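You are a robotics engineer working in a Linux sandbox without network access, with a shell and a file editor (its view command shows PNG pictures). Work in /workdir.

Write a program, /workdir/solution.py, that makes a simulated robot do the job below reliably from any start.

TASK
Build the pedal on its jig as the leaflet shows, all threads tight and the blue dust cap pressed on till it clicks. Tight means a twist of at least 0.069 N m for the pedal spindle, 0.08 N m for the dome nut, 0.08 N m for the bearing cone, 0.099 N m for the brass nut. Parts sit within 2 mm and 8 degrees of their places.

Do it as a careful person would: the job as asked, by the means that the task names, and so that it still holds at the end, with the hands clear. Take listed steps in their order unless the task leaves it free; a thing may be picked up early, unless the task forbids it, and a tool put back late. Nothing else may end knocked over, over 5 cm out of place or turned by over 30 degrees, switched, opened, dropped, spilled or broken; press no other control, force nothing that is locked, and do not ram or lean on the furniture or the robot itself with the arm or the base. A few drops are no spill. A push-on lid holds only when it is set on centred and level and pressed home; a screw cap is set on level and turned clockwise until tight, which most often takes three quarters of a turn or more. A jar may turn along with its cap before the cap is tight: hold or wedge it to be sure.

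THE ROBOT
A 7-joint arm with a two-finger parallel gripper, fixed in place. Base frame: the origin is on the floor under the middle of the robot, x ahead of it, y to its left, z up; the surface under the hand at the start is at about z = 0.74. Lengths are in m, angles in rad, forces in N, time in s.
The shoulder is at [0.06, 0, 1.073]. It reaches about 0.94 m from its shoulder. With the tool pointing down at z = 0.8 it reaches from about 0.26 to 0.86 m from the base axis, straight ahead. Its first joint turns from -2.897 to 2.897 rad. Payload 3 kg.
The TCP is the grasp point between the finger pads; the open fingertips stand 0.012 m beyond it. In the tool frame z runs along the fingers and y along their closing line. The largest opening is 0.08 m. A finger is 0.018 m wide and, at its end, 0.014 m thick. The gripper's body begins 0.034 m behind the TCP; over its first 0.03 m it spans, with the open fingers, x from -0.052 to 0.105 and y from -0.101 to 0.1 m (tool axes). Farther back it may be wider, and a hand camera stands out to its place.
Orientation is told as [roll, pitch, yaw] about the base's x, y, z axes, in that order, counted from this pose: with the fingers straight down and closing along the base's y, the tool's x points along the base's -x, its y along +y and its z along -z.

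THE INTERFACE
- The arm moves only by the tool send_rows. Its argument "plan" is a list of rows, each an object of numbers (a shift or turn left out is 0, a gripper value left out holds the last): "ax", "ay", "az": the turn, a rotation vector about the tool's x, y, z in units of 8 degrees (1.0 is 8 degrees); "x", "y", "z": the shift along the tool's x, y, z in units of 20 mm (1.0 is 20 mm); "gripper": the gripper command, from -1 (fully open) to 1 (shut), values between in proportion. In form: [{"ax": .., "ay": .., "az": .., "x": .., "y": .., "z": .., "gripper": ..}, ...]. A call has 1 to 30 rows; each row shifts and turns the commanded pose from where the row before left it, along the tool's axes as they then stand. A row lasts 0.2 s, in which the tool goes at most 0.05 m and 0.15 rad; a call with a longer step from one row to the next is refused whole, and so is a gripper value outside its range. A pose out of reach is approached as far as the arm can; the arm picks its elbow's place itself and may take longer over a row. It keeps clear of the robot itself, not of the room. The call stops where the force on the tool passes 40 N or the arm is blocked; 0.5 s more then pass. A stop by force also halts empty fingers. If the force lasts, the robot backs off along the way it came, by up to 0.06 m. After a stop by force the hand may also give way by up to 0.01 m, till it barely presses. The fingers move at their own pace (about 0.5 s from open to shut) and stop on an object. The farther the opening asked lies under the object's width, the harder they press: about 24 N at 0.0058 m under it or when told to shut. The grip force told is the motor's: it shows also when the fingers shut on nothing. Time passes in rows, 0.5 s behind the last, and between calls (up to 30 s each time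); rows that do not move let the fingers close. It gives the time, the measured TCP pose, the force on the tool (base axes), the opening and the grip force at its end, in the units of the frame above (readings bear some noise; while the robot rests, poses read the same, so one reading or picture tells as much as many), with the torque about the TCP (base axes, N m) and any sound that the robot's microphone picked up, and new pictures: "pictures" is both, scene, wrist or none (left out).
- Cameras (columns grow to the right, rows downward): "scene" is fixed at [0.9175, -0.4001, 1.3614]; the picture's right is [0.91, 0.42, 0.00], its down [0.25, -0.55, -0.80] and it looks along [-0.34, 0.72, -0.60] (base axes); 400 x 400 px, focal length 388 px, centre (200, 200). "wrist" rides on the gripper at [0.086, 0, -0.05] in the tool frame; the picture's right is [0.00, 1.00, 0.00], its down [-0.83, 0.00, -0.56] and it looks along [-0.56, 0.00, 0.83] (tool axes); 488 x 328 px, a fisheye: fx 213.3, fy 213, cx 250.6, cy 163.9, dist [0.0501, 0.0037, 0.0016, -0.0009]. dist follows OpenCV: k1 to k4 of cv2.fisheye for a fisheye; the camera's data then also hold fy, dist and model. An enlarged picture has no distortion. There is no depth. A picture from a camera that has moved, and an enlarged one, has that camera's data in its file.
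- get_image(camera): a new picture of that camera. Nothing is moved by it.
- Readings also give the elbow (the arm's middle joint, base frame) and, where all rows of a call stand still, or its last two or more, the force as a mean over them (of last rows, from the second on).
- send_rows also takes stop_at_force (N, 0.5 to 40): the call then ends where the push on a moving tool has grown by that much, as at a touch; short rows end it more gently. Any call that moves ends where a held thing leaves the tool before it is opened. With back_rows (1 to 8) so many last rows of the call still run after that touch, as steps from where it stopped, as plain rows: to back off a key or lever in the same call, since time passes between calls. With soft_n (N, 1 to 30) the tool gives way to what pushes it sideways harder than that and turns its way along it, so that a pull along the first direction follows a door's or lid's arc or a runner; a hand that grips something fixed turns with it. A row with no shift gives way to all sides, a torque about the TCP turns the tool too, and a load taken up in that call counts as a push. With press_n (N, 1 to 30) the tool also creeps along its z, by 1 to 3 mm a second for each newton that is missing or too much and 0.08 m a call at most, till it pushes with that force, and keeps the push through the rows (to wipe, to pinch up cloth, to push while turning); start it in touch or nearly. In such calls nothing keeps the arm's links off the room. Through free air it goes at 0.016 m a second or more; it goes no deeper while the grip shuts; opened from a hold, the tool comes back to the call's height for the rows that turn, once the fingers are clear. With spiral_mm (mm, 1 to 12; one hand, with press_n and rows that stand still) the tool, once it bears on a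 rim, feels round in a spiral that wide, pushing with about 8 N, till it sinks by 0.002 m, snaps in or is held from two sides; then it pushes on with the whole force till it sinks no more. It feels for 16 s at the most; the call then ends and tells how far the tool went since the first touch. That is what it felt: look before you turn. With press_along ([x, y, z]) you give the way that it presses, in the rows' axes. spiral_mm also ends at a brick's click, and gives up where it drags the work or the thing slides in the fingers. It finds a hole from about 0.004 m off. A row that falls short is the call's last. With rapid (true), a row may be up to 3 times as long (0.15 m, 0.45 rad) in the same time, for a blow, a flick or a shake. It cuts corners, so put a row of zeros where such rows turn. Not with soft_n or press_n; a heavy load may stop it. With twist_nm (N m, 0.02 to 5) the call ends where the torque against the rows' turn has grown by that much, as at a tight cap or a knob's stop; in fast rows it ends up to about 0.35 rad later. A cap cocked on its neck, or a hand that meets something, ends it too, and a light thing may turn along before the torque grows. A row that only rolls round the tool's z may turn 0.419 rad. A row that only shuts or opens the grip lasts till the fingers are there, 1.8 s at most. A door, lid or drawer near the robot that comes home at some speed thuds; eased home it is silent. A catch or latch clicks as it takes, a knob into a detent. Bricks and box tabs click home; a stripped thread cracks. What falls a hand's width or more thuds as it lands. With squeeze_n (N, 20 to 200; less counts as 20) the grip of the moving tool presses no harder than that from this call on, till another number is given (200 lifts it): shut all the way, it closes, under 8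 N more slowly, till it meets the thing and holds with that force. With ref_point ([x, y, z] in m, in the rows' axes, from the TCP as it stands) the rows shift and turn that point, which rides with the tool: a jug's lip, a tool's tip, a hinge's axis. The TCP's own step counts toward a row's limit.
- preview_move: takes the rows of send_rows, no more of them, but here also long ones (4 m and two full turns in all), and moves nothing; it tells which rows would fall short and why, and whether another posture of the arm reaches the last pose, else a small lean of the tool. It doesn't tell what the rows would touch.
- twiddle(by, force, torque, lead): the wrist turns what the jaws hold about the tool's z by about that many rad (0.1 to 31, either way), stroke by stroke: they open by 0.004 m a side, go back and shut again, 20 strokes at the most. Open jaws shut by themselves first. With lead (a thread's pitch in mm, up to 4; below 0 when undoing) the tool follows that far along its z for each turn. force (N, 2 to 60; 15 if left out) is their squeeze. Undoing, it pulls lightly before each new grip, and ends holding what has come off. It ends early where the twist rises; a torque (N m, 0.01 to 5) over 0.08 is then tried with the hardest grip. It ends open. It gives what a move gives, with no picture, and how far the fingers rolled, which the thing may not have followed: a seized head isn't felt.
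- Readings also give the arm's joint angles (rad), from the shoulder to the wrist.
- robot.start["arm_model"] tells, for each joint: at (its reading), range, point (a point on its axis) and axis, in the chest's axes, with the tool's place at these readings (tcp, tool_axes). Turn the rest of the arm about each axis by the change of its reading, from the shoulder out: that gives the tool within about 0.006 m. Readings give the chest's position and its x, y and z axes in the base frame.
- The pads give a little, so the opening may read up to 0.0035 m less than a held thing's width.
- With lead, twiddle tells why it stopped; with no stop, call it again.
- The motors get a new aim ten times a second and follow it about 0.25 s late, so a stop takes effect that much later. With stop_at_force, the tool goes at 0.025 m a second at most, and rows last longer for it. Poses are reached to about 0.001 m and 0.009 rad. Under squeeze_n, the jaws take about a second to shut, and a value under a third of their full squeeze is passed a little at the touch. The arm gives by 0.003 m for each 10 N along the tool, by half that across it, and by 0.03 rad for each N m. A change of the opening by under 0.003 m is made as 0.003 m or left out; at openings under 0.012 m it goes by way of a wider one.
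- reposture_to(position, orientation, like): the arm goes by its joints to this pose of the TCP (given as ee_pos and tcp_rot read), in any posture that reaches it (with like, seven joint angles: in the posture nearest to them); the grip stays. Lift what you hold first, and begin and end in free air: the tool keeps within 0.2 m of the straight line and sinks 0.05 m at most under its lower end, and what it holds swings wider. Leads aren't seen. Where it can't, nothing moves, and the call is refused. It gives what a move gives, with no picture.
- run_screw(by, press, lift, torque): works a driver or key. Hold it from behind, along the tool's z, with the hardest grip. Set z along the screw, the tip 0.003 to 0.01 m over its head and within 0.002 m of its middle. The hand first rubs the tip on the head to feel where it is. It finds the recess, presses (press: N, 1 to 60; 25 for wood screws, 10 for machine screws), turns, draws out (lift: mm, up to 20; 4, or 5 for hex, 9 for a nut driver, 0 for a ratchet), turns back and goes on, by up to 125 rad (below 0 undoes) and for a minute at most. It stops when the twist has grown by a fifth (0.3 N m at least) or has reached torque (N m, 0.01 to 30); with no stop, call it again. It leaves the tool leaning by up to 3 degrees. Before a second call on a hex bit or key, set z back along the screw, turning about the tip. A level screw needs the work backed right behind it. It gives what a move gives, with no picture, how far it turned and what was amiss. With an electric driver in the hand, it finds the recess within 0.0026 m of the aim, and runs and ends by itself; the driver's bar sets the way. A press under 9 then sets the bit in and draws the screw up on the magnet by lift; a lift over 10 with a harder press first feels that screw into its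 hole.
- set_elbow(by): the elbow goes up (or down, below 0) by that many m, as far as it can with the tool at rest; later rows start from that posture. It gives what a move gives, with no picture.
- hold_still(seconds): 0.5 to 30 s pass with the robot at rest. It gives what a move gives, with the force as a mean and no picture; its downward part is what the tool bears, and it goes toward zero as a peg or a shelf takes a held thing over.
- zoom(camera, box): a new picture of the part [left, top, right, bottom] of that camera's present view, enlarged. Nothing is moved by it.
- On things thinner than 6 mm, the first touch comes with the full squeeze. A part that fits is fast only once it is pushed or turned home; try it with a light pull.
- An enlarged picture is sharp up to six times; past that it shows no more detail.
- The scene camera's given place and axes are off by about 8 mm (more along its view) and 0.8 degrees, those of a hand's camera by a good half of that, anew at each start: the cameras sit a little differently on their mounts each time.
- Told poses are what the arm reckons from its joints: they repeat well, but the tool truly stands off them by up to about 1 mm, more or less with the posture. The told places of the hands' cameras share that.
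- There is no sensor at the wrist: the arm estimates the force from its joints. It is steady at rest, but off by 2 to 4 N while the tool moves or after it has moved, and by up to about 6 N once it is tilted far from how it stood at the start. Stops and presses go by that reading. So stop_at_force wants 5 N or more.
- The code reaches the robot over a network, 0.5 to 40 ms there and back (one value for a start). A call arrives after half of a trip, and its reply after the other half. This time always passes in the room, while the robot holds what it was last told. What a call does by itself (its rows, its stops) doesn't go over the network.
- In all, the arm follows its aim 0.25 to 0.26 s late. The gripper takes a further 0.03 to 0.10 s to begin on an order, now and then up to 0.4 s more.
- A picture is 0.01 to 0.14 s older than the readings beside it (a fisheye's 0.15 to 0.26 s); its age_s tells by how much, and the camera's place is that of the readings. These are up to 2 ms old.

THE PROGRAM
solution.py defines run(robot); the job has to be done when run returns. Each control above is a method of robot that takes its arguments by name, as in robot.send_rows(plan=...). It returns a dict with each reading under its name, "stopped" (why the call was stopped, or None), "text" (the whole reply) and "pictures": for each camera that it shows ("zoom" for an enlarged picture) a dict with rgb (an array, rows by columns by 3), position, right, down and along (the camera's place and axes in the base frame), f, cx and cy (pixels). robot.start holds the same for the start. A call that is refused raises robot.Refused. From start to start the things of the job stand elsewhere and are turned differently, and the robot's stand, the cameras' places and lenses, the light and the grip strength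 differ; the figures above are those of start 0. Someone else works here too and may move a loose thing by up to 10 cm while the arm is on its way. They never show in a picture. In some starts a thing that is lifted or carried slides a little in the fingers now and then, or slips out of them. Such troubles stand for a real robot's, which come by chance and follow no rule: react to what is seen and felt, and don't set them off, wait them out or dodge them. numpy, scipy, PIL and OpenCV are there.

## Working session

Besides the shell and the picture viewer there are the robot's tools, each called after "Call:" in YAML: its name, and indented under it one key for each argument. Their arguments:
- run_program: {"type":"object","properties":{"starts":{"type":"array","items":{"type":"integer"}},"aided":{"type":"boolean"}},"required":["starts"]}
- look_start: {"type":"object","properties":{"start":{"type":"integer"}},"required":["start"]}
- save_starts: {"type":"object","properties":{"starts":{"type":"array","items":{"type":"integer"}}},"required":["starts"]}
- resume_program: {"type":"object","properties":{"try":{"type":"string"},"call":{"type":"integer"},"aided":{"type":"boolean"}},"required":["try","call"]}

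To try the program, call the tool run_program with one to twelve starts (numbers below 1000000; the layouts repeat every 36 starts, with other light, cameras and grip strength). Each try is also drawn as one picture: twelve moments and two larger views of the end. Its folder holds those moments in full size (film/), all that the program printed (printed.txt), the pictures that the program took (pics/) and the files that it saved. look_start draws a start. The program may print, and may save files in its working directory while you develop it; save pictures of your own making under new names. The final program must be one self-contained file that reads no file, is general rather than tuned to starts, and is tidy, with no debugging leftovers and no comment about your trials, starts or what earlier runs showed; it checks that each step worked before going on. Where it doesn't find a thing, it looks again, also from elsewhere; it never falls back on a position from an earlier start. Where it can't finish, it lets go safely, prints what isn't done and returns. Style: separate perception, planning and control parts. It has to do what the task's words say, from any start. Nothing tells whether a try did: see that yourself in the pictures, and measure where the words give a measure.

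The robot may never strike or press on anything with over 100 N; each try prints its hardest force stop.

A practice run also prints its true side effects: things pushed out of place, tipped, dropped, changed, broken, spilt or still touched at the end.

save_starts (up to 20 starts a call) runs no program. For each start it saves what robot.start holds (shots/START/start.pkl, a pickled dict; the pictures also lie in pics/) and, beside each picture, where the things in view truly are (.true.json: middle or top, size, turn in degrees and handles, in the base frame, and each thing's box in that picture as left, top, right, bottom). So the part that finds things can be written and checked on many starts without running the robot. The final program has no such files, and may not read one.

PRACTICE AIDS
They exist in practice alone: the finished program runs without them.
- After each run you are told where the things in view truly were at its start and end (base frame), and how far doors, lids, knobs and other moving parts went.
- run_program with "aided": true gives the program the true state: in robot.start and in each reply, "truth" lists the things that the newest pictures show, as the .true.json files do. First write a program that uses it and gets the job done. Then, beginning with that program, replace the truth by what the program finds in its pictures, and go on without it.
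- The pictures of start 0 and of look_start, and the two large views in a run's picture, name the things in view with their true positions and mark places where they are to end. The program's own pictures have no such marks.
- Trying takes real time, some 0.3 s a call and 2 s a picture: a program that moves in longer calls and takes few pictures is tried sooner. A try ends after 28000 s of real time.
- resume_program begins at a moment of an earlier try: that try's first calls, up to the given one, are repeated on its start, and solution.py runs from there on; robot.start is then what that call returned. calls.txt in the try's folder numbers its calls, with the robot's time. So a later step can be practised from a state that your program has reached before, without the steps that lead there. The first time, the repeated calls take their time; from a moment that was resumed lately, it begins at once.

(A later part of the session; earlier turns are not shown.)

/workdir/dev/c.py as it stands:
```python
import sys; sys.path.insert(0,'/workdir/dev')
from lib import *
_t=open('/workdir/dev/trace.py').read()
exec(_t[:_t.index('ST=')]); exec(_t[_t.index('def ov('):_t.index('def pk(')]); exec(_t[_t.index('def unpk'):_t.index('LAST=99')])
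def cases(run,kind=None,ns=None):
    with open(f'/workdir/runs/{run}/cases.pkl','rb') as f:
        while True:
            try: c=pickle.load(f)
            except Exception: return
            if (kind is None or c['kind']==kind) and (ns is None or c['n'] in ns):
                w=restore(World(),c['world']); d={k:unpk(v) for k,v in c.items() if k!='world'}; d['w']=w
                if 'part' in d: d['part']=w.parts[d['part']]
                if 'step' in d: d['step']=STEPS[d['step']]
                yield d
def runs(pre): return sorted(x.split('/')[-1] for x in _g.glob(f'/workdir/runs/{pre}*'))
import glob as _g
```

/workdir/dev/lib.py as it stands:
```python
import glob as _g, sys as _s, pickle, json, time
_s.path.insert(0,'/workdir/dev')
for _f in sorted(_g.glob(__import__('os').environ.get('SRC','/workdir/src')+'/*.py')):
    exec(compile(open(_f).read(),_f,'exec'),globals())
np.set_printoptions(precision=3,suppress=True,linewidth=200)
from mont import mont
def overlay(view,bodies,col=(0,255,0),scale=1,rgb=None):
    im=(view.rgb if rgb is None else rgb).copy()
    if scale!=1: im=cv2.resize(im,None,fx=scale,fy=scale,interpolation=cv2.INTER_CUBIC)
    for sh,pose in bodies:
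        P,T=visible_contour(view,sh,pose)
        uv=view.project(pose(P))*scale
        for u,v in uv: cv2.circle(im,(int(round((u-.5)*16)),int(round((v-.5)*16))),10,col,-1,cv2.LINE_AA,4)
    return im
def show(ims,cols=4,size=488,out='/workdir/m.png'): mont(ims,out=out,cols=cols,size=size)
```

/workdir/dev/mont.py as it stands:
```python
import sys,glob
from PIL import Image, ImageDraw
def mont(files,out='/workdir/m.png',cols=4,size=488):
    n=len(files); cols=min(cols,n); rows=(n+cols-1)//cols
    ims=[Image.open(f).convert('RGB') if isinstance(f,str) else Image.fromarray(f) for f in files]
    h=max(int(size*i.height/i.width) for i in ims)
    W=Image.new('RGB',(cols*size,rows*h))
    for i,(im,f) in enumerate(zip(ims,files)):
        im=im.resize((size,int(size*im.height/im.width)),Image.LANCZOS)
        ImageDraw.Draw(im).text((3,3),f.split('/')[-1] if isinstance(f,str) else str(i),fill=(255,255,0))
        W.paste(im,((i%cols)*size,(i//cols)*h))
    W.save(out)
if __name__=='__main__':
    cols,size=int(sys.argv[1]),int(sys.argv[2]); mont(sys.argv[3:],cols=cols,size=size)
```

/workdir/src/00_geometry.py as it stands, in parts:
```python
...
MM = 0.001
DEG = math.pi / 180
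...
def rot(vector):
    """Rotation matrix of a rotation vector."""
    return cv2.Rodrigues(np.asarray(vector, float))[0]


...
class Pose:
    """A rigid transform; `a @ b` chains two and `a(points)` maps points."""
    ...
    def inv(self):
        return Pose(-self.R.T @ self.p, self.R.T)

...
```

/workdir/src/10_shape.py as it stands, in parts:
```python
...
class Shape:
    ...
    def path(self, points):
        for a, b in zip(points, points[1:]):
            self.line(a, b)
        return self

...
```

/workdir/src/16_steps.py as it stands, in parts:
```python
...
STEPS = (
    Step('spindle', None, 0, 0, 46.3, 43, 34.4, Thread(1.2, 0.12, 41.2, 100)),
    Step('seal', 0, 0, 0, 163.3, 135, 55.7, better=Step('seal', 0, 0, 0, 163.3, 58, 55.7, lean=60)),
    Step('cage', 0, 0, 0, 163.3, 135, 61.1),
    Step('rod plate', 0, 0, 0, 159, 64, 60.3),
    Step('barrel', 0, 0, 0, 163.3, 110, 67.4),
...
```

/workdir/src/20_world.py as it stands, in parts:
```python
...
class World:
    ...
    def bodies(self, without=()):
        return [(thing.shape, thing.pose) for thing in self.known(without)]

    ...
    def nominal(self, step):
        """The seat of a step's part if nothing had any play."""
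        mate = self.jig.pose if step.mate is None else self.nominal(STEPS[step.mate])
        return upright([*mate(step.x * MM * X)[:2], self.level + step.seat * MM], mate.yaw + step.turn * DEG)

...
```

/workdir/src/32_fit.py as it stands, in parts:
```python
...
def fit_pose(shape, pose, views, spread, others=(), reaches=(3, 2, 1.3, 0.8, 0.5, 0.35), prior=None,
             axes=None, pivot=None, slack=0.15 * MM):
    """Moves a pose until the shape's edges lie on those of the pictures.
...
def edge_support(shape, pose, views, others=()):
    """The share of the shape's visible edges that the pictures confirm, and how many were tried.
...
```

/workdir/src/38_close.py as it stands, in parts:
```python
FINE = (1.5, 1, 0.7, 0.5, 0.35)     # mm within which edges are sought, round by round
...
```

```bash
cd /workdir/dev; cat > d6.py <<'EOF'
from c import *
for run in sys.argv[1:]:
    print(run)
    for c in cases(run,'line'):
        w=c['w']; k=len(w.built)
        if k<6 or len(c['views'])<2: continue
        c['part'].pose=c['out']
        out=[]
        for i in (3,5,6,9):
            if i>k: continue
            b=w.built[i] if i<k else c['part']; nom=w.nominal(STEPS[i]); oth=w.bodies([b]); res=[]
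            for a in (-8,-4,0,4,8) if i in(5,6) else (-2,0,2):
              for dy in (-1,1) if i in (5,6) else (0,):
                p=fit_pose(b.shape,nom@Pose([0,dy*MM,0],rot(a*DEG*Z)),c['views'],(0.4,1,0.05,0.3,0.3,4),oth,FINE,axes=nom.R,pivot=np.array([0,0,0.05]))
                res.append((edge_support(b.shape,p,c['views'],oth)[0],p))
            s,p=max(res,key=rating); q=nom.inv()@p
            out.append('%d: s%.2f y%+.1f dy%+.1f'%(i,s,q.yaw/DEG,q.p[1]*1e3))
        print(' #%d step %d %-10s'%(c['n'],k,c['part'].name),' | '.join(out))
EOF
export OMP_NUM_THREADS=1; (python3 d6.py 049_start34 049_start295 > /tmp/a.txt &  python3 d6.py 049_start308 049_start290 > /tmp/b.txt; wait); cat /tmp/a.txt /tmp/b.txt
```

```text
049_start34
 #57 step 6 block      3: s0.76 y+0.2 dy+0.6 | 5: s0.80 y-0.5 dy+0.5 | 6: s0.71 y+1.1 dy-0.8
 #64 step 7 reflector  3: s0.88 y+0.4 dy+0.7 | 5: s0.79 y+0.1 dy+1.1 | 6: s0.99 y+21.3 dy+1.1
 #70 step 8 reflector  3: s0.84 y+0.2 dy+0.6 | 5: s0.91 y-0.2 dy+0.5 | 6: s0.65 y+0.9 dy-0.6
 #75 step 9 cup plate  3: s0.59 y+0.4 dy+0.6 | 5: s0.65 y+2.4 dy+0.7 | 6: s0.70 y+1.0 dy-0.7 | 9: s0.72 y+0.0 dy+0.2
 #80 step 10 dome nut   3: s0.00 y-2.0 dy+0.0 | 5: s0.83 y+9.6 dy-0.5 | 6: s0.00 y-8.0 dy-1.0 | 9: s0.82 y-0.3 dy+0.6
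 #83 step 10 dome nut   3: s0.00 y-2.0 dy+0.0 | 5: s0.76 y-2.9 dy-0.2 | 6: s0.00 y-8.0 dy-1.0 | 9: s0.76 y-2.8 dy+0.7
 #88 step 11 dome nut   3: s0.37 y+1.8 dy-0.2 | 5: s0.00 y-8.0 dy-1.0 | 6: s0.71 y-2.6 dy-2.4 | 9: s0.81 y-2.5 dy+0.7
 #91 step 11 dome nut   3: s0.00 y-2.0 dy+0.0 | 5: s0.00 y-8.0 dy-1.0 | 6: s0.76 y-2.0 dy-2.0 | 9: s0.83 y-3.0 dy+0.7
 #97 step 12 cage       3: s0.99 y-2.8 dy-0.1 | 5: s0.58 y+8.0 dy-1.0 | 6: s0.76 y-2.8 dy-1.0 | 9: s0.77 y-3.0 dy+0.6
 #106 step 13 cone       3: s0.99 y-1.4 dy+0.9 | 5: s0.77 y+5.8 dy-0.7 | 6: s0.00 y-8.0 dy-1.0 | 9: s0.76 y-2.9 dy+0.4
 #107 step 13 cone       3: s0.99 y-1.4 dy+0.9 | 5: s0.76 y+6.3 dy-1.0 | 6: s0.00 y-8.0 dy-1.0 | 9: s0.75 y-2.9 dy+0.4
 #109 step 13 cone       3: s0.98 y-0.6 dy-0.2 | 5: s0.00 y-8.0 dy-1.0 | 6: s0.68 y-0.2 dy-1.4 | 9: s0.71 y-0.4 dy+0.6
 #114 step 14 washer     3: s0.00 y-2.0 dy+0.0 | 5: s0.71 y+2.3 dy+1.2 | 6: s0.82 y+2.2 dy-0.6 | 9: s0.70 y-0.4 dy+0.7
 #119 step 15 brass nut  3: s0.00 y-2.0 dy+0.0 | 5: s0.00 y-8.0 dy-1.0 | 6: s0.89 y-9.0 dy+0.7 | 9: s0.71 y-0.4 dy+1.0
 #122 step 15 brass nut  3: s0.00 y-2.0 dy+0.0 | 5: s0.00 y-8.0 dy-1.0 | 6: s0.85 y-2.9 dy-1.2 | 9: s0.80 y-3.2 dy+0.5
 #127 step 16 cap        3: s1.00 y-2.1 dy+0.6 | 5: s0.78 y+5.8 dy-0.7 | 6: s0.75 y-2.2 dy-1.7 | 9: s0.85 y-3.4 dy+0.7
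 #128 step 16 cap        3: s0.84 y-2.1 dy+0.1 | 5: s0.81 y+5.9 dy-0.6 | 6: s0.81 y-1.4 dy-1.3 | 9: s0.92 y-2.8 dy+0.4
049_start295
 #58 step 6 block      3: s0.88 y+1.2 dy-0.0 | 5: s0.70 y+0.7 dy+1.0 | 6: s0.72 y+1.8 dy+0.8
 #65 step 7 reflector  3: s0.87 y+1.1 dy+0.0 | 5: s0.79 y+0.8 dy+1.0 | 6: s0.00 y-8.0 dy-1.0
 #71 step 8 reflector  3: s0.85 y+1.0 dy+0.1 | 5: s0.00 y-8.0 dy-1.0 | 6: s0.76 y+1.2 dy+0.6
 #76 step 9 cup plate  3: s0.59 y+0.7 dy+0.0 | 5: s0.71 y+0.3 dy+1.0 | 6: s0.66 y+0.9 dy+0.7 | 9: s0.66 y-0.1 dy-0.2
 #81 step 10 dome nut   3: s0.00 y-2.0 dy+0.0 | 5: s0.95 y-7.7 dy+1.5 | 6: s0.00 y-8.0 dy-1.0 | 9: s0.79 y-0.2 dy-0.0
 #84 step 10 dome nut   3: s0.00 y-2.0 dy+0.0 | 5: s0.90 y-1.9 dy-0.6 | 6: s0.00 y-8.0 dy-1.0 | 9: s0.80 y-2.3 dy+0.2
 #89 step 11 dome nut   3: s0.00 y-2.0 dy+0.0 | 5: s0.00 y-8.0 dy-1.0 | 6: s0.97 y-7.8 dy+0.8 | 9: s0.65 y-1.4 dy-0.2
 #93 step 11 dome nut   3: s0.00 y-2.0 dy+0.0 | 5: s0.00 y-8.0 dy-1.0 | 6: s0.79 y-0.2 dy-0.9 | 9: s0.77 y-3.0 dy+0.8
 #99 step 12 cage       3: s0.92 y+0.7 dy-0.3 | 5: s0.84 y-10.6 dy+1.1 | 6: s0.77 y+1.5 dy-1.2 | 9: s0.76 y-2.9 dy+0.4
 #104 step 13 cone       3: s0.00 y-2.0 dy+0.0 | 5: s0.83 y-0.2 dy+0.1 | 6: s0.97 y+1.8 dy+0.7 | 9: s0.77 y-3.0 dy+0.5
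 #105 step 13 cone       3: s0.00 y-2.0 dy+0.0 | 5: s0.78 y-2.9 dy+0.2 | 6: s0.97 y+1.8 dy+0.7 | 9: s0.72 y-3.0 dy+0.6
 #108 step 13 cone       3: s0.98 y+3.0 dy-0.0 | 5: s0.92 y-1.7 dy-1.1 | 6: s0.85 y-3.1 dy+0.3 | 9: s0.76 y-2.6 dy+0.3
 #113 step 14 washer     3: s0.00 y-2.0 dy+0.0 | 5: s0.00 y-8.0 dy-1.0 | 6: s0.85 y-11.5 dy+1.6 | 9: s0.73 y-2.6 dy+0.6
 #118 step 15 brass nut  3: s0.00 y-2.0 dy+0.0 | 5: s0.00 y-8.0 dy-1.0 | 6: s0.81 y-11.2 dy+1.7 | 9: s0.63 y-2.8 dy+0.7
 #121 step 15 brass nut  3: s0.00 y-2.0 dy+0.0 | 5: s0.00 y-8.0 dy-1.0 | 6: s0.00 y-8.0 dy-1.0 | 9: s0.63 y-3.6 dy+0.2
 #126 step 16 cap        3: s1.00 y-1.8 dy+0.3 | 5: s0.83 y-2.7 dy-0.7 | 6: s0.86 y+1.0 dy-1.4 | 9: s0.84 y-3.6 dy+0.4
 #127 step 16 cap        3: s1.00 y-2.1 dy+0.1 | 5: s0.84 y-2.4 dy-0.6 | 6: s0.86 y+0.6 dy-1.1 | 9: s0.81 y-3.5 dy+0.3
049_start308
 #49 step 6 block      3: s0.80 y+0.8 dy-0.2 | 5: s0.86 y-1.4 dy-0.2 | 6: s0.74 y+0.7 dy+0.8
 #56 step 7 reflector  3: s0.71 y+0.7 dy+0.2 | 5: s0.67 y+1.0 dy-0.0 | 6: s0.89 y-2.7 dy+0.2
 #63 step 8 reflector  3: s0.71 y+1.8 dy+0.5 | 5: s0.74 y-1.5 dy-0.1 | 6: s0.71 y+0.4 dy+1.0
 #68 step 9 cup plate  3: s0.66 y+0.8 dy+0.1 | 5: s0.75 y+0.7 dy+0.6 | 6: s0.71 y+0.3 dy+0.4 | 9: s0.66 y-0.2 dy-0.0
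 #73 step 10 dome nut   3: s0.00 y-2.0 dy+0.0 | 5: s0.75 y-0.8 dy-0.2 | 6: s0.00 y-8.0 dy-1.0 | 9: s0.85 y-1.4 dy+0.7
 #76 step 10 dome nut   3: s0.00 y-2.0 dy+0.0 | 5: s0.77 y-0.8 dy-0.2 | 6: s0.00 y-8.0 dy-1.0 | 9: s0.83 y-0.7 dy+0.6
 #81 step 11 dome nut   3: s0.00 y-2.0 dy-0.0 | 5: s0.00 y-8.0 dy-1.0 | 6: s0.85 y-0.8 dy+0.4 | 9: s0.72 y+0.7 dy+0.2
 #85 step 11 dome nut   3: s0.00 y-2.0 dy+0.0 | 5: s0.00 y-8.0 dy-1.0 | 6: s0.84 y+0.8 dy-1.2 | 9: s0.85 y-2.4 dy+0.8
 #90 step 12 cage       3: s0.76 y-1.9 dy+0.0 | 5: s0.00 y-8.0 dy-1.0 | 6: s0.83 y+1.9 dy-1.1 | 9: s0.71 y-2.3 dy+0.6
 #95 step 13 cone       3: s0.00 y-2.0 dy+0.0 | 5: s0.76 y-1.7 dy-0.1 | 6: s0.00 y-8.0 dy-1.0 | 9: s0.55 y-2.2 dy+0.5
 #96 step 13 cone       3: s0.15 y-0.1 dy+0.0 | 5: s0.76 y-1.7 dy-0.1 | 6: s0.74 y-3.7 dy+0.6 | 9: s0.61 y-2.2 dy+0.6
 #99 step 13 cone       3: s0.07 y-0.3 dy+0.0 | 5: s0.00 y-8.0 dy-1.0 | 6: s0.71 y+1.4 dy-0.8 | 9: s0.64 y-2.6 dy+0.4
 #104 step 14 washer     3: s0.00 y-2.0 dy+0.0 | 5: s0.89 y-3.2 dy-0.2 | 6: s0.78 y+3.9 dy-0.7 | 9: s0.71 y-2.6 dy+0.8
 #109 step 15 brass nut  3: s0.00 y-2.0 dy+0.0 | 5: s0.00 y-8.0 dy-1.0 | 6: s0.75 y-8.1 dy+0.5 | 9: s0.72 y-2.6 dy+0.8
 #112 step 15 brass nut  3: s0.00 y-2.0 dy+0.0 | 5: s0.00 y-8.0 dy-1.0 | 6: s0.93 y-2.5 dy-2.9 | 9: s0.66 y-2.3 dy+0.7
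 #117 step 16 cap        3: s1.00 y-2.5 dy-0.0 | 5: s0.77 y-1.1 dy+0.1 | 6: s0.89 y+1.8 dy-1.1 | 9: s0.76 y-2.2 dy+0.7
 #118 step 16 cap        3: s0.77 y-1.7 dy+0.3 | 5: s0.90 y-14.9 dy+0.1 | 6: s0.80 y+2.2 dy-0.9 | 9: s0.66 y-2.2 dy+0.4
049_start290
 #63 step 6 block      3: s0.75 y-0.2 dy+0.6 | 5: s0.88 y-1.8 dy+0.1 | 6: s0.69 y+0.5 dy-1.0
 #70 step 7 reflector  3: s0.80 y-0.2 dy+0.4 | 5: s0.66 y+0.3 dy-0.2 | 6: s0.91 y-29.3 dy-3.4
 #71 step 7 reflector  3: s0.76 y-0.2 dy+0.3 | 5: s0.66 y-0.1 dy-0.1 | 6: s0.91 y-29.2 dy-3.4
 #78 step 8 reflector  3: s0.81 y-0.2 dy+0.7 | 5: s0.96 y-2.2 dy-0.1 | 6: s0.72 y+0.3 dy-1.1
 #83 step 9 cup plate  3: s0.63 y-0.2 dy+0.3 | 5: s0.68 y-0.3 dy+0.0 | 6: s0.65 y+0.3 dy-0.8 | 9: s0.68 y+0.0 dy-0.1
 #88 step 10 dome nut   3: s0.00 y-2.0 dy+0.0 | 5: s0.91 y-1.4 dy-0.7 | 6: s0.00 y-8.0 dy-1.0 | 9: s0.80 y-2.2 dy+0.1
 #92 step 10 dome nut   3: s0.00 y-2.0 dy+0.0 | 5: s0.70 y-4.0 dy-1.0 | 6: s0.00 y-8.0 dy-1.0 | 9: s0.85 y-2.1 dy+0.8
 #97 step 11 dome nut   3: s0.00 y-2.0 dy+0.0 | 5: s0.00 y-8.0 dy-1.0 | 6: s0.80 y-0.9 dy-1.1 | 9: s0.71 y-1.3 dy+0.2
 #100 step 11 dome nut   3: s0.00 y-2.0 dy+0.0 | 5: s0.00 y-8.0 dy-1.0 | 6: s0.81 y-1.6 dy-1.4 | 9: s0.84 y-2.4 dy+0.8
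 #105 step 12 cage       3: s0.91 y-1.7 dy+0.3 | 5: s0.00 y-8.0 dy-1.0 | 6: s0.88 y-3.4 dy-0.3 | 9: s0.76 y-2.3 dy+0.5
 #110 step 13 cone       3: s0.00 y-2.0 dy+0.0 | 5: s0.71 y-5.1 dy-0.5 | 6: s0.00 y-8.0 dy-1.0 | 9: s0.62 y-2.3 dy+0.7
 #111 step 13 cone       3: s0.00 y-2.0 dy+0.0 | 5: s0.71 y-5.1 dy-0.5 | 6: s0.00 y-8.0 dy-1.0 | 9: s0.62 y-2.3 dy+0.5
 #113 step 13 cone       3: s0.99 y-2.7 dy+0.1 | 5: s0.00 y-8.0 dy-1.0 | 6: s0.70 y-4.1 dy-1.0 | 9: s0.76 y-3.0 dy+0.6
 #118 step 14 washer     3: s0.00 y-2.0 dy+0.0 | 5: s0.00 y-8.0 dy-1.0 | 6: s0.85 y-1.8 dy-1.4 | 9: s0.74 y-3.1 dy+0.6
 #123 step 15 brass nut  3: s0.00 y-2.0 dy+0.0 | 5: s0.83 y-4.3 dy-0.6 | 6: s0.96 y-6.3 dy+0.3 | 9: s0.73 y-3.1 dy+0.8
 #126 step 15 brass nut  3: s0.00 y-2.0 dy+0.0 | 5: s0.00 y-8.0 dy-1.0 | 6: s0.86 y+5.0 dy-0.3 | 9: s0.72 y-2.8 dy+1.1
 #131 step 16 cap        3: s0.98 y-2.0 dy+0.3 | 5: s0.73 y-5.0 dy-0.9 | 6: s0.70 y-5.8 dy-0.5 | 9: s0.88 y-3.0 dy+0.7
 #132 step 16 cap        3: s0.62 y-1.5 dy+0.4 | 5: s0.78 y-4.6 dy-0.7 | 6: s0.74 y-0.9 dy-1.0 | 9: s0.86 y-2.6 dy+0.5
```

```bash
cd /workdir; ls runs/049_start34/o07[0-9]* runs/049_start34/o08[0-3]*; python3 dev/mont.py 2 800 runs/049_start34/o070* runs/049_start34/o075* runs/049_start34/o080* runs/049_start34/o083* runs/049_start34/o097* runs/049_start34/o128*; grep -n "STEP 9" -A42 runs/049_start34/log.txt | cut -c1-170
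```

```text
runs/049_start34/o070_line_reflector.jpg
runs/049_start34/o071_look_cup_plate.jpg
runs/049_start34/o072_conf_cup_plate.jpg
runs/049_start34/o073_hold_cup_plate.jpg
runs/049_start34/o074_seat_cup_plate.jpg
runs/049_start34/o075_line_cup_plate.jpg
runs/049_start34/o076_look_dome_nut.jpg
runs/049_start34/o077_conf_dome_nut.jpg
runs/049_start34/o078_hold_dome_nut.jpg
runs/049_start34/o079_seat_dome_nut.jpg
runs/049_start34/o080_line_dome_nut.jpg
runs/049_start34/o081_line_dome_nut.jpg
runs/049_start34/o082_line_dome_nut.jpg
runs/049_start34/o083_line_dome_nut.jpg
165: 886 536 == STEP 9 cup plate real 1815 cpu 120
166- 896 539  look #71 cup plate s0.84 flat (-177.1 -117.9 24.3 y177.3 t0.2) moved 0.2 1.0s
167- 896 539  plan fitting cup plate c0.5 w34 pad[0 4] pick f177 l0 o44 > f-180 l0 z137 o44 0.5s
168- 901 542  conf #72 s0.76 alone 0.76/338 flat (-177.4 -117.8 23.7 y177.3 t0.1) d [-0.2  0.2 -0.6]
169- 905 546  align 4 [-0. -0.  2.] 0.2deg
170- 910 550  took o33.1/34.0 F28 off [-0.2  0.  -0.2]
171- 915 554  hold #73 s0.82 d [ 0.02 -0.    0.03] [-0.1 -0.3 -0. ] o33.1
172- 915 554  seat #74 s0.00 (-0.3 -0.1 163.3 y0.0 t0.0) was (-0.3 -0.1 163.3 y0.0 t0.0)
173- 921 559  align 5 [ 0.2 -0.6  1.1] 0.3deg
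174- 924 560  release (0.1 -0.2 137.5 y-179.8 t0.2)
175- 934 568  line #75 cup plate s0.76 (0.3 0.1 137.0 y0.1 t0.1) exp 137.0 2.2s
176- 934 568 == STEP 10 dome nut real 1884 cpu 126
177- 943 571  look #76 dome nut s0.83 flat (-339.8 39.6 -0.0 y-105.6 t0.2) moved 0.4 0.5s
178- 943 571  plan fitting dome nut c0.6 w11 pad[0 8] pick f164 l0 o21 > f-125 l0 z145 o21 0.1s
179- 953 576  conf #77 s0.84 alone 0.80/179 flat (-339.9 39.7 0.3 y-105.4 t0.1) d [0.  0.1 0.4]
180- 955 578  align 2 [-0.1  0.1  0.3] 0.2deg
181- 960 582  took o10.4/11.0 F28 off [-0.2  0.  -0.2]
182- 966 586  hold #78 s0.86 d [ 0.29 -0.03  0.39] [ 0.   0.3 -0. ] o10.4
183- 966 586  seat #79 s0.88 (30.4 -0.2 146.1 y0.1 t0.0) was (30.3 0.2 146.1 y0.1 t0.0)
184- 971 588  align 2 [ 0.3 -0.3 -0.4] 0.2deg
185- 972 589  lower short 2.0 [-0.6, -0.5, 4.2] [ 0.4   0.5   0.08  1.84 -0.05  0.81 -2.82]
186- 976 590  release (31.2 -0.3 144.3 y-145.0 t0.3)
187- 984 598  seat #0 s0.85 (29.9 0.5 146.1 y-0.3 t0.0) was (30.4 -0.2 146.1 y0.1 t0.0)
188- 984 598  line #80 dome nut s0.83 (30.1 -0.5 145.2 y35.1 t0.1) exp 145.2 1.5s
189- 997 604  align 5 [ 0.5 -0.5  1.3] 0.3deg
190-1031 616  seat #0 s0.99 (29.6 -1.3 146.1 y-1.8 t0.0) was (29.9 0.5 146.1 y-0.3 t0.0)
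191-1031 616  line #81 dome nut s0.76 (29.6 -1.3 141.0 y30.6 t0.2) exp 142.2 0.8s
192-1041 621  seat #0 s0.99 (29.5 -1.0 146.1 y-2.1 t0.0) was (29.6 -1.3 146.1 y-1.8 t0.0)
193-1041 621  line #82 dome nut s0.72 (29.5 -1.0 140.5 y30.7 t0.3) exp 140.3 0.9s
194-1051 623   * twiddle z156.6 F [-0.6, 0.7, -0.2] o18.6 fingers rolled: 1.92 | strokes: 2
195-1061 625   * twiddle z156.7 F [0.1, -0.5, 1.3] o18.6 fingers rolled: 1.92 | strokes: 2
196-1071 627   * twiddle z155.9 F [0.2, 0.6, -0.1] o18.3 fingers rolled: 1.92 | strokes: 2
197-1082 629   * twiddle z155.7 F [-0.1, -0.7, 0.9] o18.3 fingers rolled: 1.92 | strokes: 2
198-1093 631   * twiddle z157.6 F [0.2, -0.3, 1.3] o18.3 fingers rolled: 1.92 | strokes: 2
199-1111 633   * twiddle z155.8 F [-0.4, 0.6, 1.1] o18.6 fingers rolled: 1.274 | strokes: 2 | stopped: the twist at the wrist rose to the torque asked for
200-1120 640  seat #0 s0.82 (30.2 -0.9 146.1 y-2.8 t0.0) was (29.5 -1.0 146.1 y-2.1 t0.0)
201-1120 640  line #83 dome nut s0.72 (30.2 -1.3 139.9 y40.5 t0.3) exp 139.3 1.5s
202-1120 640 == STEP 11 dome nut real 2435 cpu 142
203-1128 643  look #84 dome nut s0.87 flat (120.8 70.5 10.1 y91.7 t0.1) moved 0.9 0.6s
204-1128 643  plan fitting dome nut c2.2 w11 pad[5 8] pick f-178 l0 o17 > f-125 l0 z145 o21 0.9s
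205-1139 647  conf #85 s0.67 alone 0.64/177 flat (120.9 71.0 10.1 y-85.7 t0.1) d [0.4 0.3 0. ]
206-1141 649  align 2 [-0.2 -0.5  0.7] 0.5deg
207-1146 653  took o10.4/11.0 F28 off [-0.2  0.   0.1]
```

View /workdir/m.png

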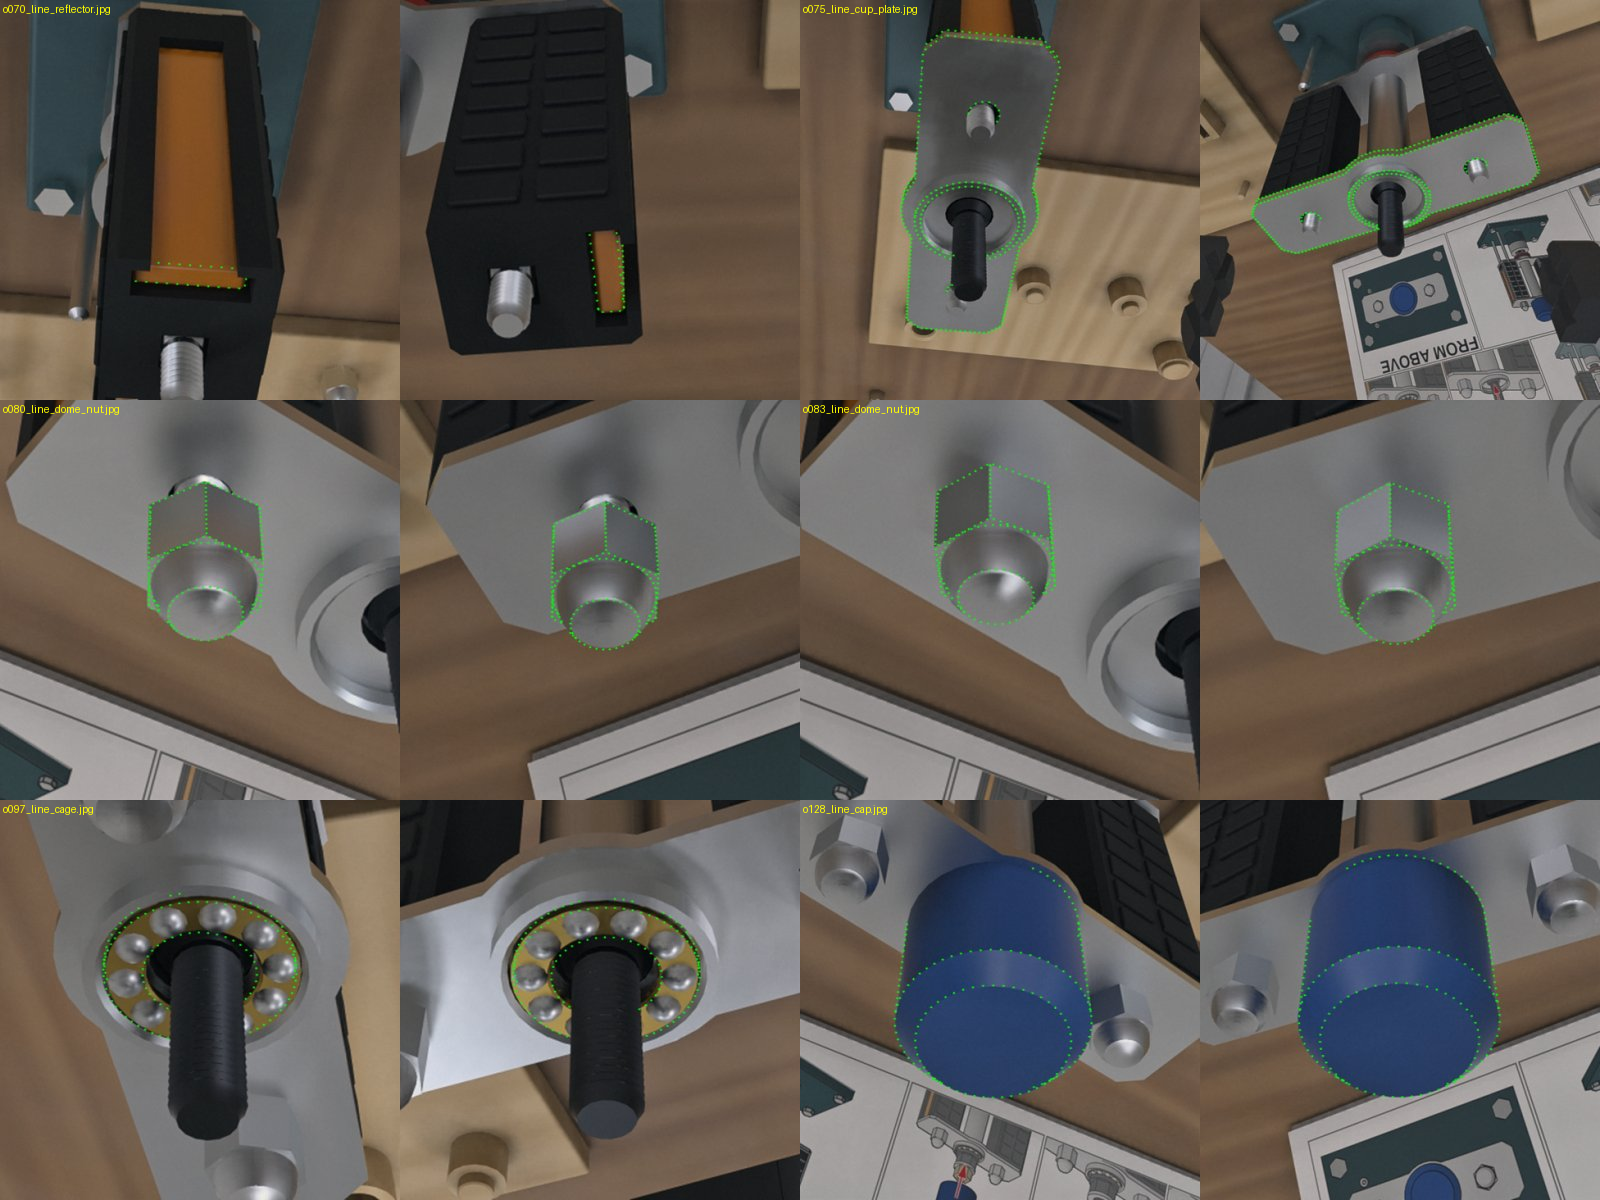

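```bash
cd /workdir; ls runs/049_start34 | grep -v "^o[0-9]"; ls runs/049_start34/film; cat runs/049_start34/printed.txt | tail -3; ls runs/049_start34/pics | tail -4
```

```text
calls.txt
cases.pkl
film
film.png
log.txt
pics
printed.txt
s0.pkl
s1.pkl
s10.pkl
s11.pkl
s12.pkl
s13.pkl
s14.pkl
s15.pkl
s16.pkl
s2.pkl
s3.pkl
s4.pkl
s5.pkl
s6.pkl
s7.pkl
s8.pkl
s9.pkl
solution.py
00_0s.png
01_39s.png
02_114s.png
03_166s.png
04_264s.png
05_417s.png
06_646s.png
07_839s.png
08_1037s.png
09_1214s.png
10_1492s.png
11_1815s.png
The pedal is built.
979_zoom.json
979_zoom.png
985_zoom.json
985_zoom.png
```

```bash
cd /workdir/dev; cat > d7.py <<'EOF'
from c import *
rs=[r for p in ('033','038','039','041','044','049') for r in runs(p) if os.path.exists(f'/workdir/runs/{r}/s16.pkl')]
def yaws(w,views,idx):
    out=[]
    for i in idx:
        b=w.built[i]; nom=w.nominal(STEPS[i]); oth=w.bodies([b]); res=[]
        if i!=9: nom=w.built[9].pose@w.nominal(STEPS[9]).inv()@nom
        for a in (-8,-4,0,4,8) if i in(5,6) else (-2,0,2):
            p=fit_pose(b.shape,nom@Pose([0,0,0],rot(a*DEG*Z)),views,(0.3,0.3,0.05,0.3,0.3,4),oth,FINE,axes=nom.R,pivot=np.array([0,0,0.07*(i!=9)]))
            res.append((edge_support(b.shape,p,views,oth)[0],p))
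        s,p=max(res,key=rating); q=nom.inv()@p
        if i==9: b.pose=p
        out.append('%d: s%.2f y%+5.1f'%(i,s,q.yaw/DEG))
    return ' | '.join(out)
for run in rs[int(sys.argv[1])::2]:
    cs=[c for c in cases(run,'line') if len(c['w'].built) in (9,16)]
    o=''
    for k in (9,16):
        cc=[c for c in cs if len(c['w'].built)==k]
        if not cc: continue
        w=cc[-1]['w']; cc[-1]['part'].pose=cc[-1]['out']; w.built.append(cc[-1]['part'])
        o+='   '+yaws(w,sum((c['views'] for c in cc[-2:]),[]),(9,5,6))
    print('%-14s'%run,o,flush=True)
EOF
export OMP_NUM_THREADS=1; (python3 d7.py 0 > /tmp/a.txt &  python3 d7.py 1 > /tmp/b.txt; wait); sort /tmp/a.txt /tmp/b.txt
```

```text
Traceback (most recent call last):
  File "/workdir/dev/d7.py", line 2, in <module>
    rs=[r for p in ('033','038','039','041','044','049') for r in runs(p) if os.path.exists(f'/workdir/runs/{r}/s16.pkl')]
                                                                             ^^
NameError: name 'os' is not defined. Did you mean: 'ov'? Or did you forget to import 'os'?
Traceback (most recent call last):
  File "/workdir/dev/d7.py", line 2, in <module>
    rs=[r for p in ('033','038','039','041','044','049') for r in runs(p) if os.path.exists(f'/workdir/runs/{r}/s16.pkl')]
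                                                                             ^^
NameError: name 'os' is not defined. Did you mean: 'ov'? Or did you forget to import 'os'?
```

```bash
cd /workdir/dev; sed -i '1a import os' d7.py; export OMP_NUM_THREADS=1; (python3 d7.py 0 > /tmp/a.txt &  python3 d7.py 1 > /tmp/b.txt; wait); sort /tmp/a.txt /tmp/b.txt | sed 's/9: //g; s/5: //g; s/6: //g; s/s0\././g; s/_start/ /; s/ y/ /g'
```

```text
033 109      .48  -0.2 | .61  +0.7 | .71  +0.6   .68  -2.0 | .77  -5.4 | .71  +4.6
033 111      .67  -1.1 | .62  +2.2 | .61  -1.4   .88  -3.2 | .80  +1.5 | .58  +8.7
033 120      .65  -1.9 | .64  +3.5 | .63  +1.7   .83  -3.1 | .72  -0.1 | .64  +1.3
033 127      .48  -0.5 | .57  -1.2 | .65  +1.9   .85  -2.8 | .77  +1.2 | .56  +0.9
033 80       .69  -2.1 | .63  +2.7 | .68  +2.4   .86  -2.3 | .73  -0.8 | .72  -2.7
033 81       .47  +1.0 | .67  -0.0 | .62  +1.2   .77  -3.6 | .53  +5.2 | .65  +0.6
038 180      .74  -0.3 | .60  +4.9 | .56  +1.1   .77  -2.4 | .69 -11.3 | .70  +1.1
038 184      .67  -0.2 | .50  +3.0 | .61  +0.6   .61  -3.2 | .73  +0.6 | .69  +0.3
038 185      .62  -0.1 | .61  +2.9 | .69  +1.5   .73  -1.3 | .76  -0.4 | .80  +1.2
038 186      .67  -0.3 | .70  +1.4 | .72  +1.3   .86  -2.9 | .87  -0.1 | .63  -3.7
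038 190      .81  +0.3 | .71  -1.8 | .68  -0.7   .82  -3.4 | .82  +2.3 | .67  +0.7
038 195      .81  -0.2 | .60  -4.0 | .71  -0.1   .86  -3.3 | .64  +2.0 | .70  +3.0
038 196      .71  -0.1 | .64  +0.2 | .66  -1.6   .76  -3.2 | .80  +0.8 | .73  -1.1
038 199      .73  -0.1 | .71  +1.5 | .55  -0.2   .77  -2.6 | .78  +0.7 | .64  +1.6
039 216      .62  -0.2 | .63  -0.3 | .59  +0.4   .78  -3.6 | .64  +0.6 | .73  +1.0
039 218      .71  -0.0 | .69  +0.5 | .56  +5.1   .87  -2.5 | .71  +0.1 | .61  +0.7
039 219      .65  +0.0 | .68  +2.3 | .65  -0.2   .85  -1.6 | .81  +0.4 | .64  +2.8
039 220      .68  +0.2 | .76  -1.0 | .65  +1.2   .78  -3.2 | .83 -13.4 | .75  +1.2
039 221      .59  -0.0 | .58  +2.1 | .61  +0.5   .77  -2.5 | .77  +1.1 | .73  +0.1
039 224      .78  -0.0 | .58  +0.9 | .66  +0.8   .81  -2.7 | .75  +0.3 | .75  +1.4
039 225      .76  -0.1 | .61  +1.5 | .69  +0.1   .78  -3.1 | .77  +2.5 | .72  +0.4
039 227      .68  +0.1 | .70  -0.4 | .63  -1.2   .85  -2.0 | .74  -2.3 | .73  -1.9
039 229      .71  -0.3 | .76  -0.7 | .63  -0.4   .88  -1.7 | .00  -8.0 | .72  +0.6
039 230      .66  -0.1 | .72  +0.8 | .64  +1.0   .76  -2.3 | .78  +1.4 | .62  +3.9
039 234      .71  +0.3 | .64  +0.6 | .64  -0.5   .82  -2.6 | .82  +0.5 | .78  -1.3
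041 21       .65  +0.3 | .71  +0.8 | .58  +1.3   .81  -3.1 | .81  -0.5 | .76  -0.7
041 22       .68  -0.2 | .72  +0.1 | .65  +0.4   .76  -3.5 | .73  +0.0 | .78  -1.2
041 23       .56  +0.1 | .65  -0.0 | .68  -0.1   .81  -3.7 | .81  +1.4 | .74  +0.9
041 26       .74  +0.2 | .72  -0.2 | .61  -1.1   .81  -3.2 | .73  +1.3 | .76  +0.5
041 27       .64  -0.2 | .65  -0.1 | .51  +4.7   .73  -3.7 | .78  +0.8 | .71  +1.6
041 28       .67  -0.2 | .77  +0.2 | .63  +0.6   .88  -3.5 | .65  +3.4 | .69  +0.1
041 29       .63  -0.0 | .60  +2.7 | .56  +0.0   .83  -2.4 | .77  -0.6 | .75  -3.8
041 30       .67  -0.1 | .71  -0.2 | .62  +1.0   .80  -2.6 | .67  +0.0 | .71  +0.4
041 31       .63  +0.2 | .70  +1.9 | .63  -0.9   .80  -3.6 | .76  +1.6 | .68  +6.1
044 262      .65  +0.2 | .66  +3.0 | .51  +0.5   .78  -3.4 | .61  +1.1 | .77  +4.2
044 268      .40  +0.2 | .64  -0.4 | .58  -1.3   .83  -2.9 | .75  +0.7 | .71  -0.1
044 269      .62  -0.0 | .58  +2.2 | .54  +1.4   .83  -3.4 | .76  -1.9 | .69  +1.7
044 32       .45  +0.1 | .60  +0.2 | .59  +0.1   .75  -3.0 | .65  +1.0 | .56  -7.0
044 33       .67  +0.0 | .75  +1.1 | .57  +4.2   .71  -2.9 | .51  -1.7 | .74  +0.2
044 35       .66  +0.2 | .68  +2.7 | .59  -0.0   .80  -3.6 | .68  +5.8 | .68  +2.0
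044 56       .76  +0.0 | .74  +2.2 | .63  +2.6   .81  -3.5 | .68  +4.0 | .64  +0.7
044 60       .67  -0.2 | .61  -2.0 | .58  +0.4   .74  -2.2 | .70  -2.4 | .67  +2.0
049 1025     .74  -0.2 | .66  +3.0 | .56  +0.2   .75  -2.9 | .63  -0.1 | .74  +0.7
049 1035     .70  -0.0 | .60  +2.0 | .46  +3.5   .84  -3.1 | .82  -6.3 | .76  +1.0
049 288      .63  -0.2 | .73  -1.2 | .70  -0.5   .88  -1.9 | .73  +0.2 | .64  +0.6
049 290      .69  +0.0 | .69  -0.4 | .54  -5.9   .83  -2.8 | .74  -1.9 | .69  +1.2
049 292      .65  +0.0 | .69  +0.2 | .59  -0.1   .85  -3.4 | .64  +3.2 | .75  +0.9
049 295      .67  -0.1 | .61  +0.3 | .66  +1.7   .82  -3.5 | .70  +0.8 | .80  +4.3
049 308      .66  -0.2 | .69  +1.7 | .66  +0.4   .70  -2.2 | .69  +5.6 | .75  +3.8
049 312      .68  -0.1 | .68  +1.6 | .53  -0.2   .85  -3.4 | .66  +4.9 | .56  +0.2
049 313      .75  +0.0 | .66  -0.9 | .57  +2.0   .73  -2.9 | .58  +0.9 | .73  +0.2
049 34       .72  +0.0 | .63  +2.2 | .65  +0.7   .81  -3.2 | .78  +9.1 | .69  +1.5
```

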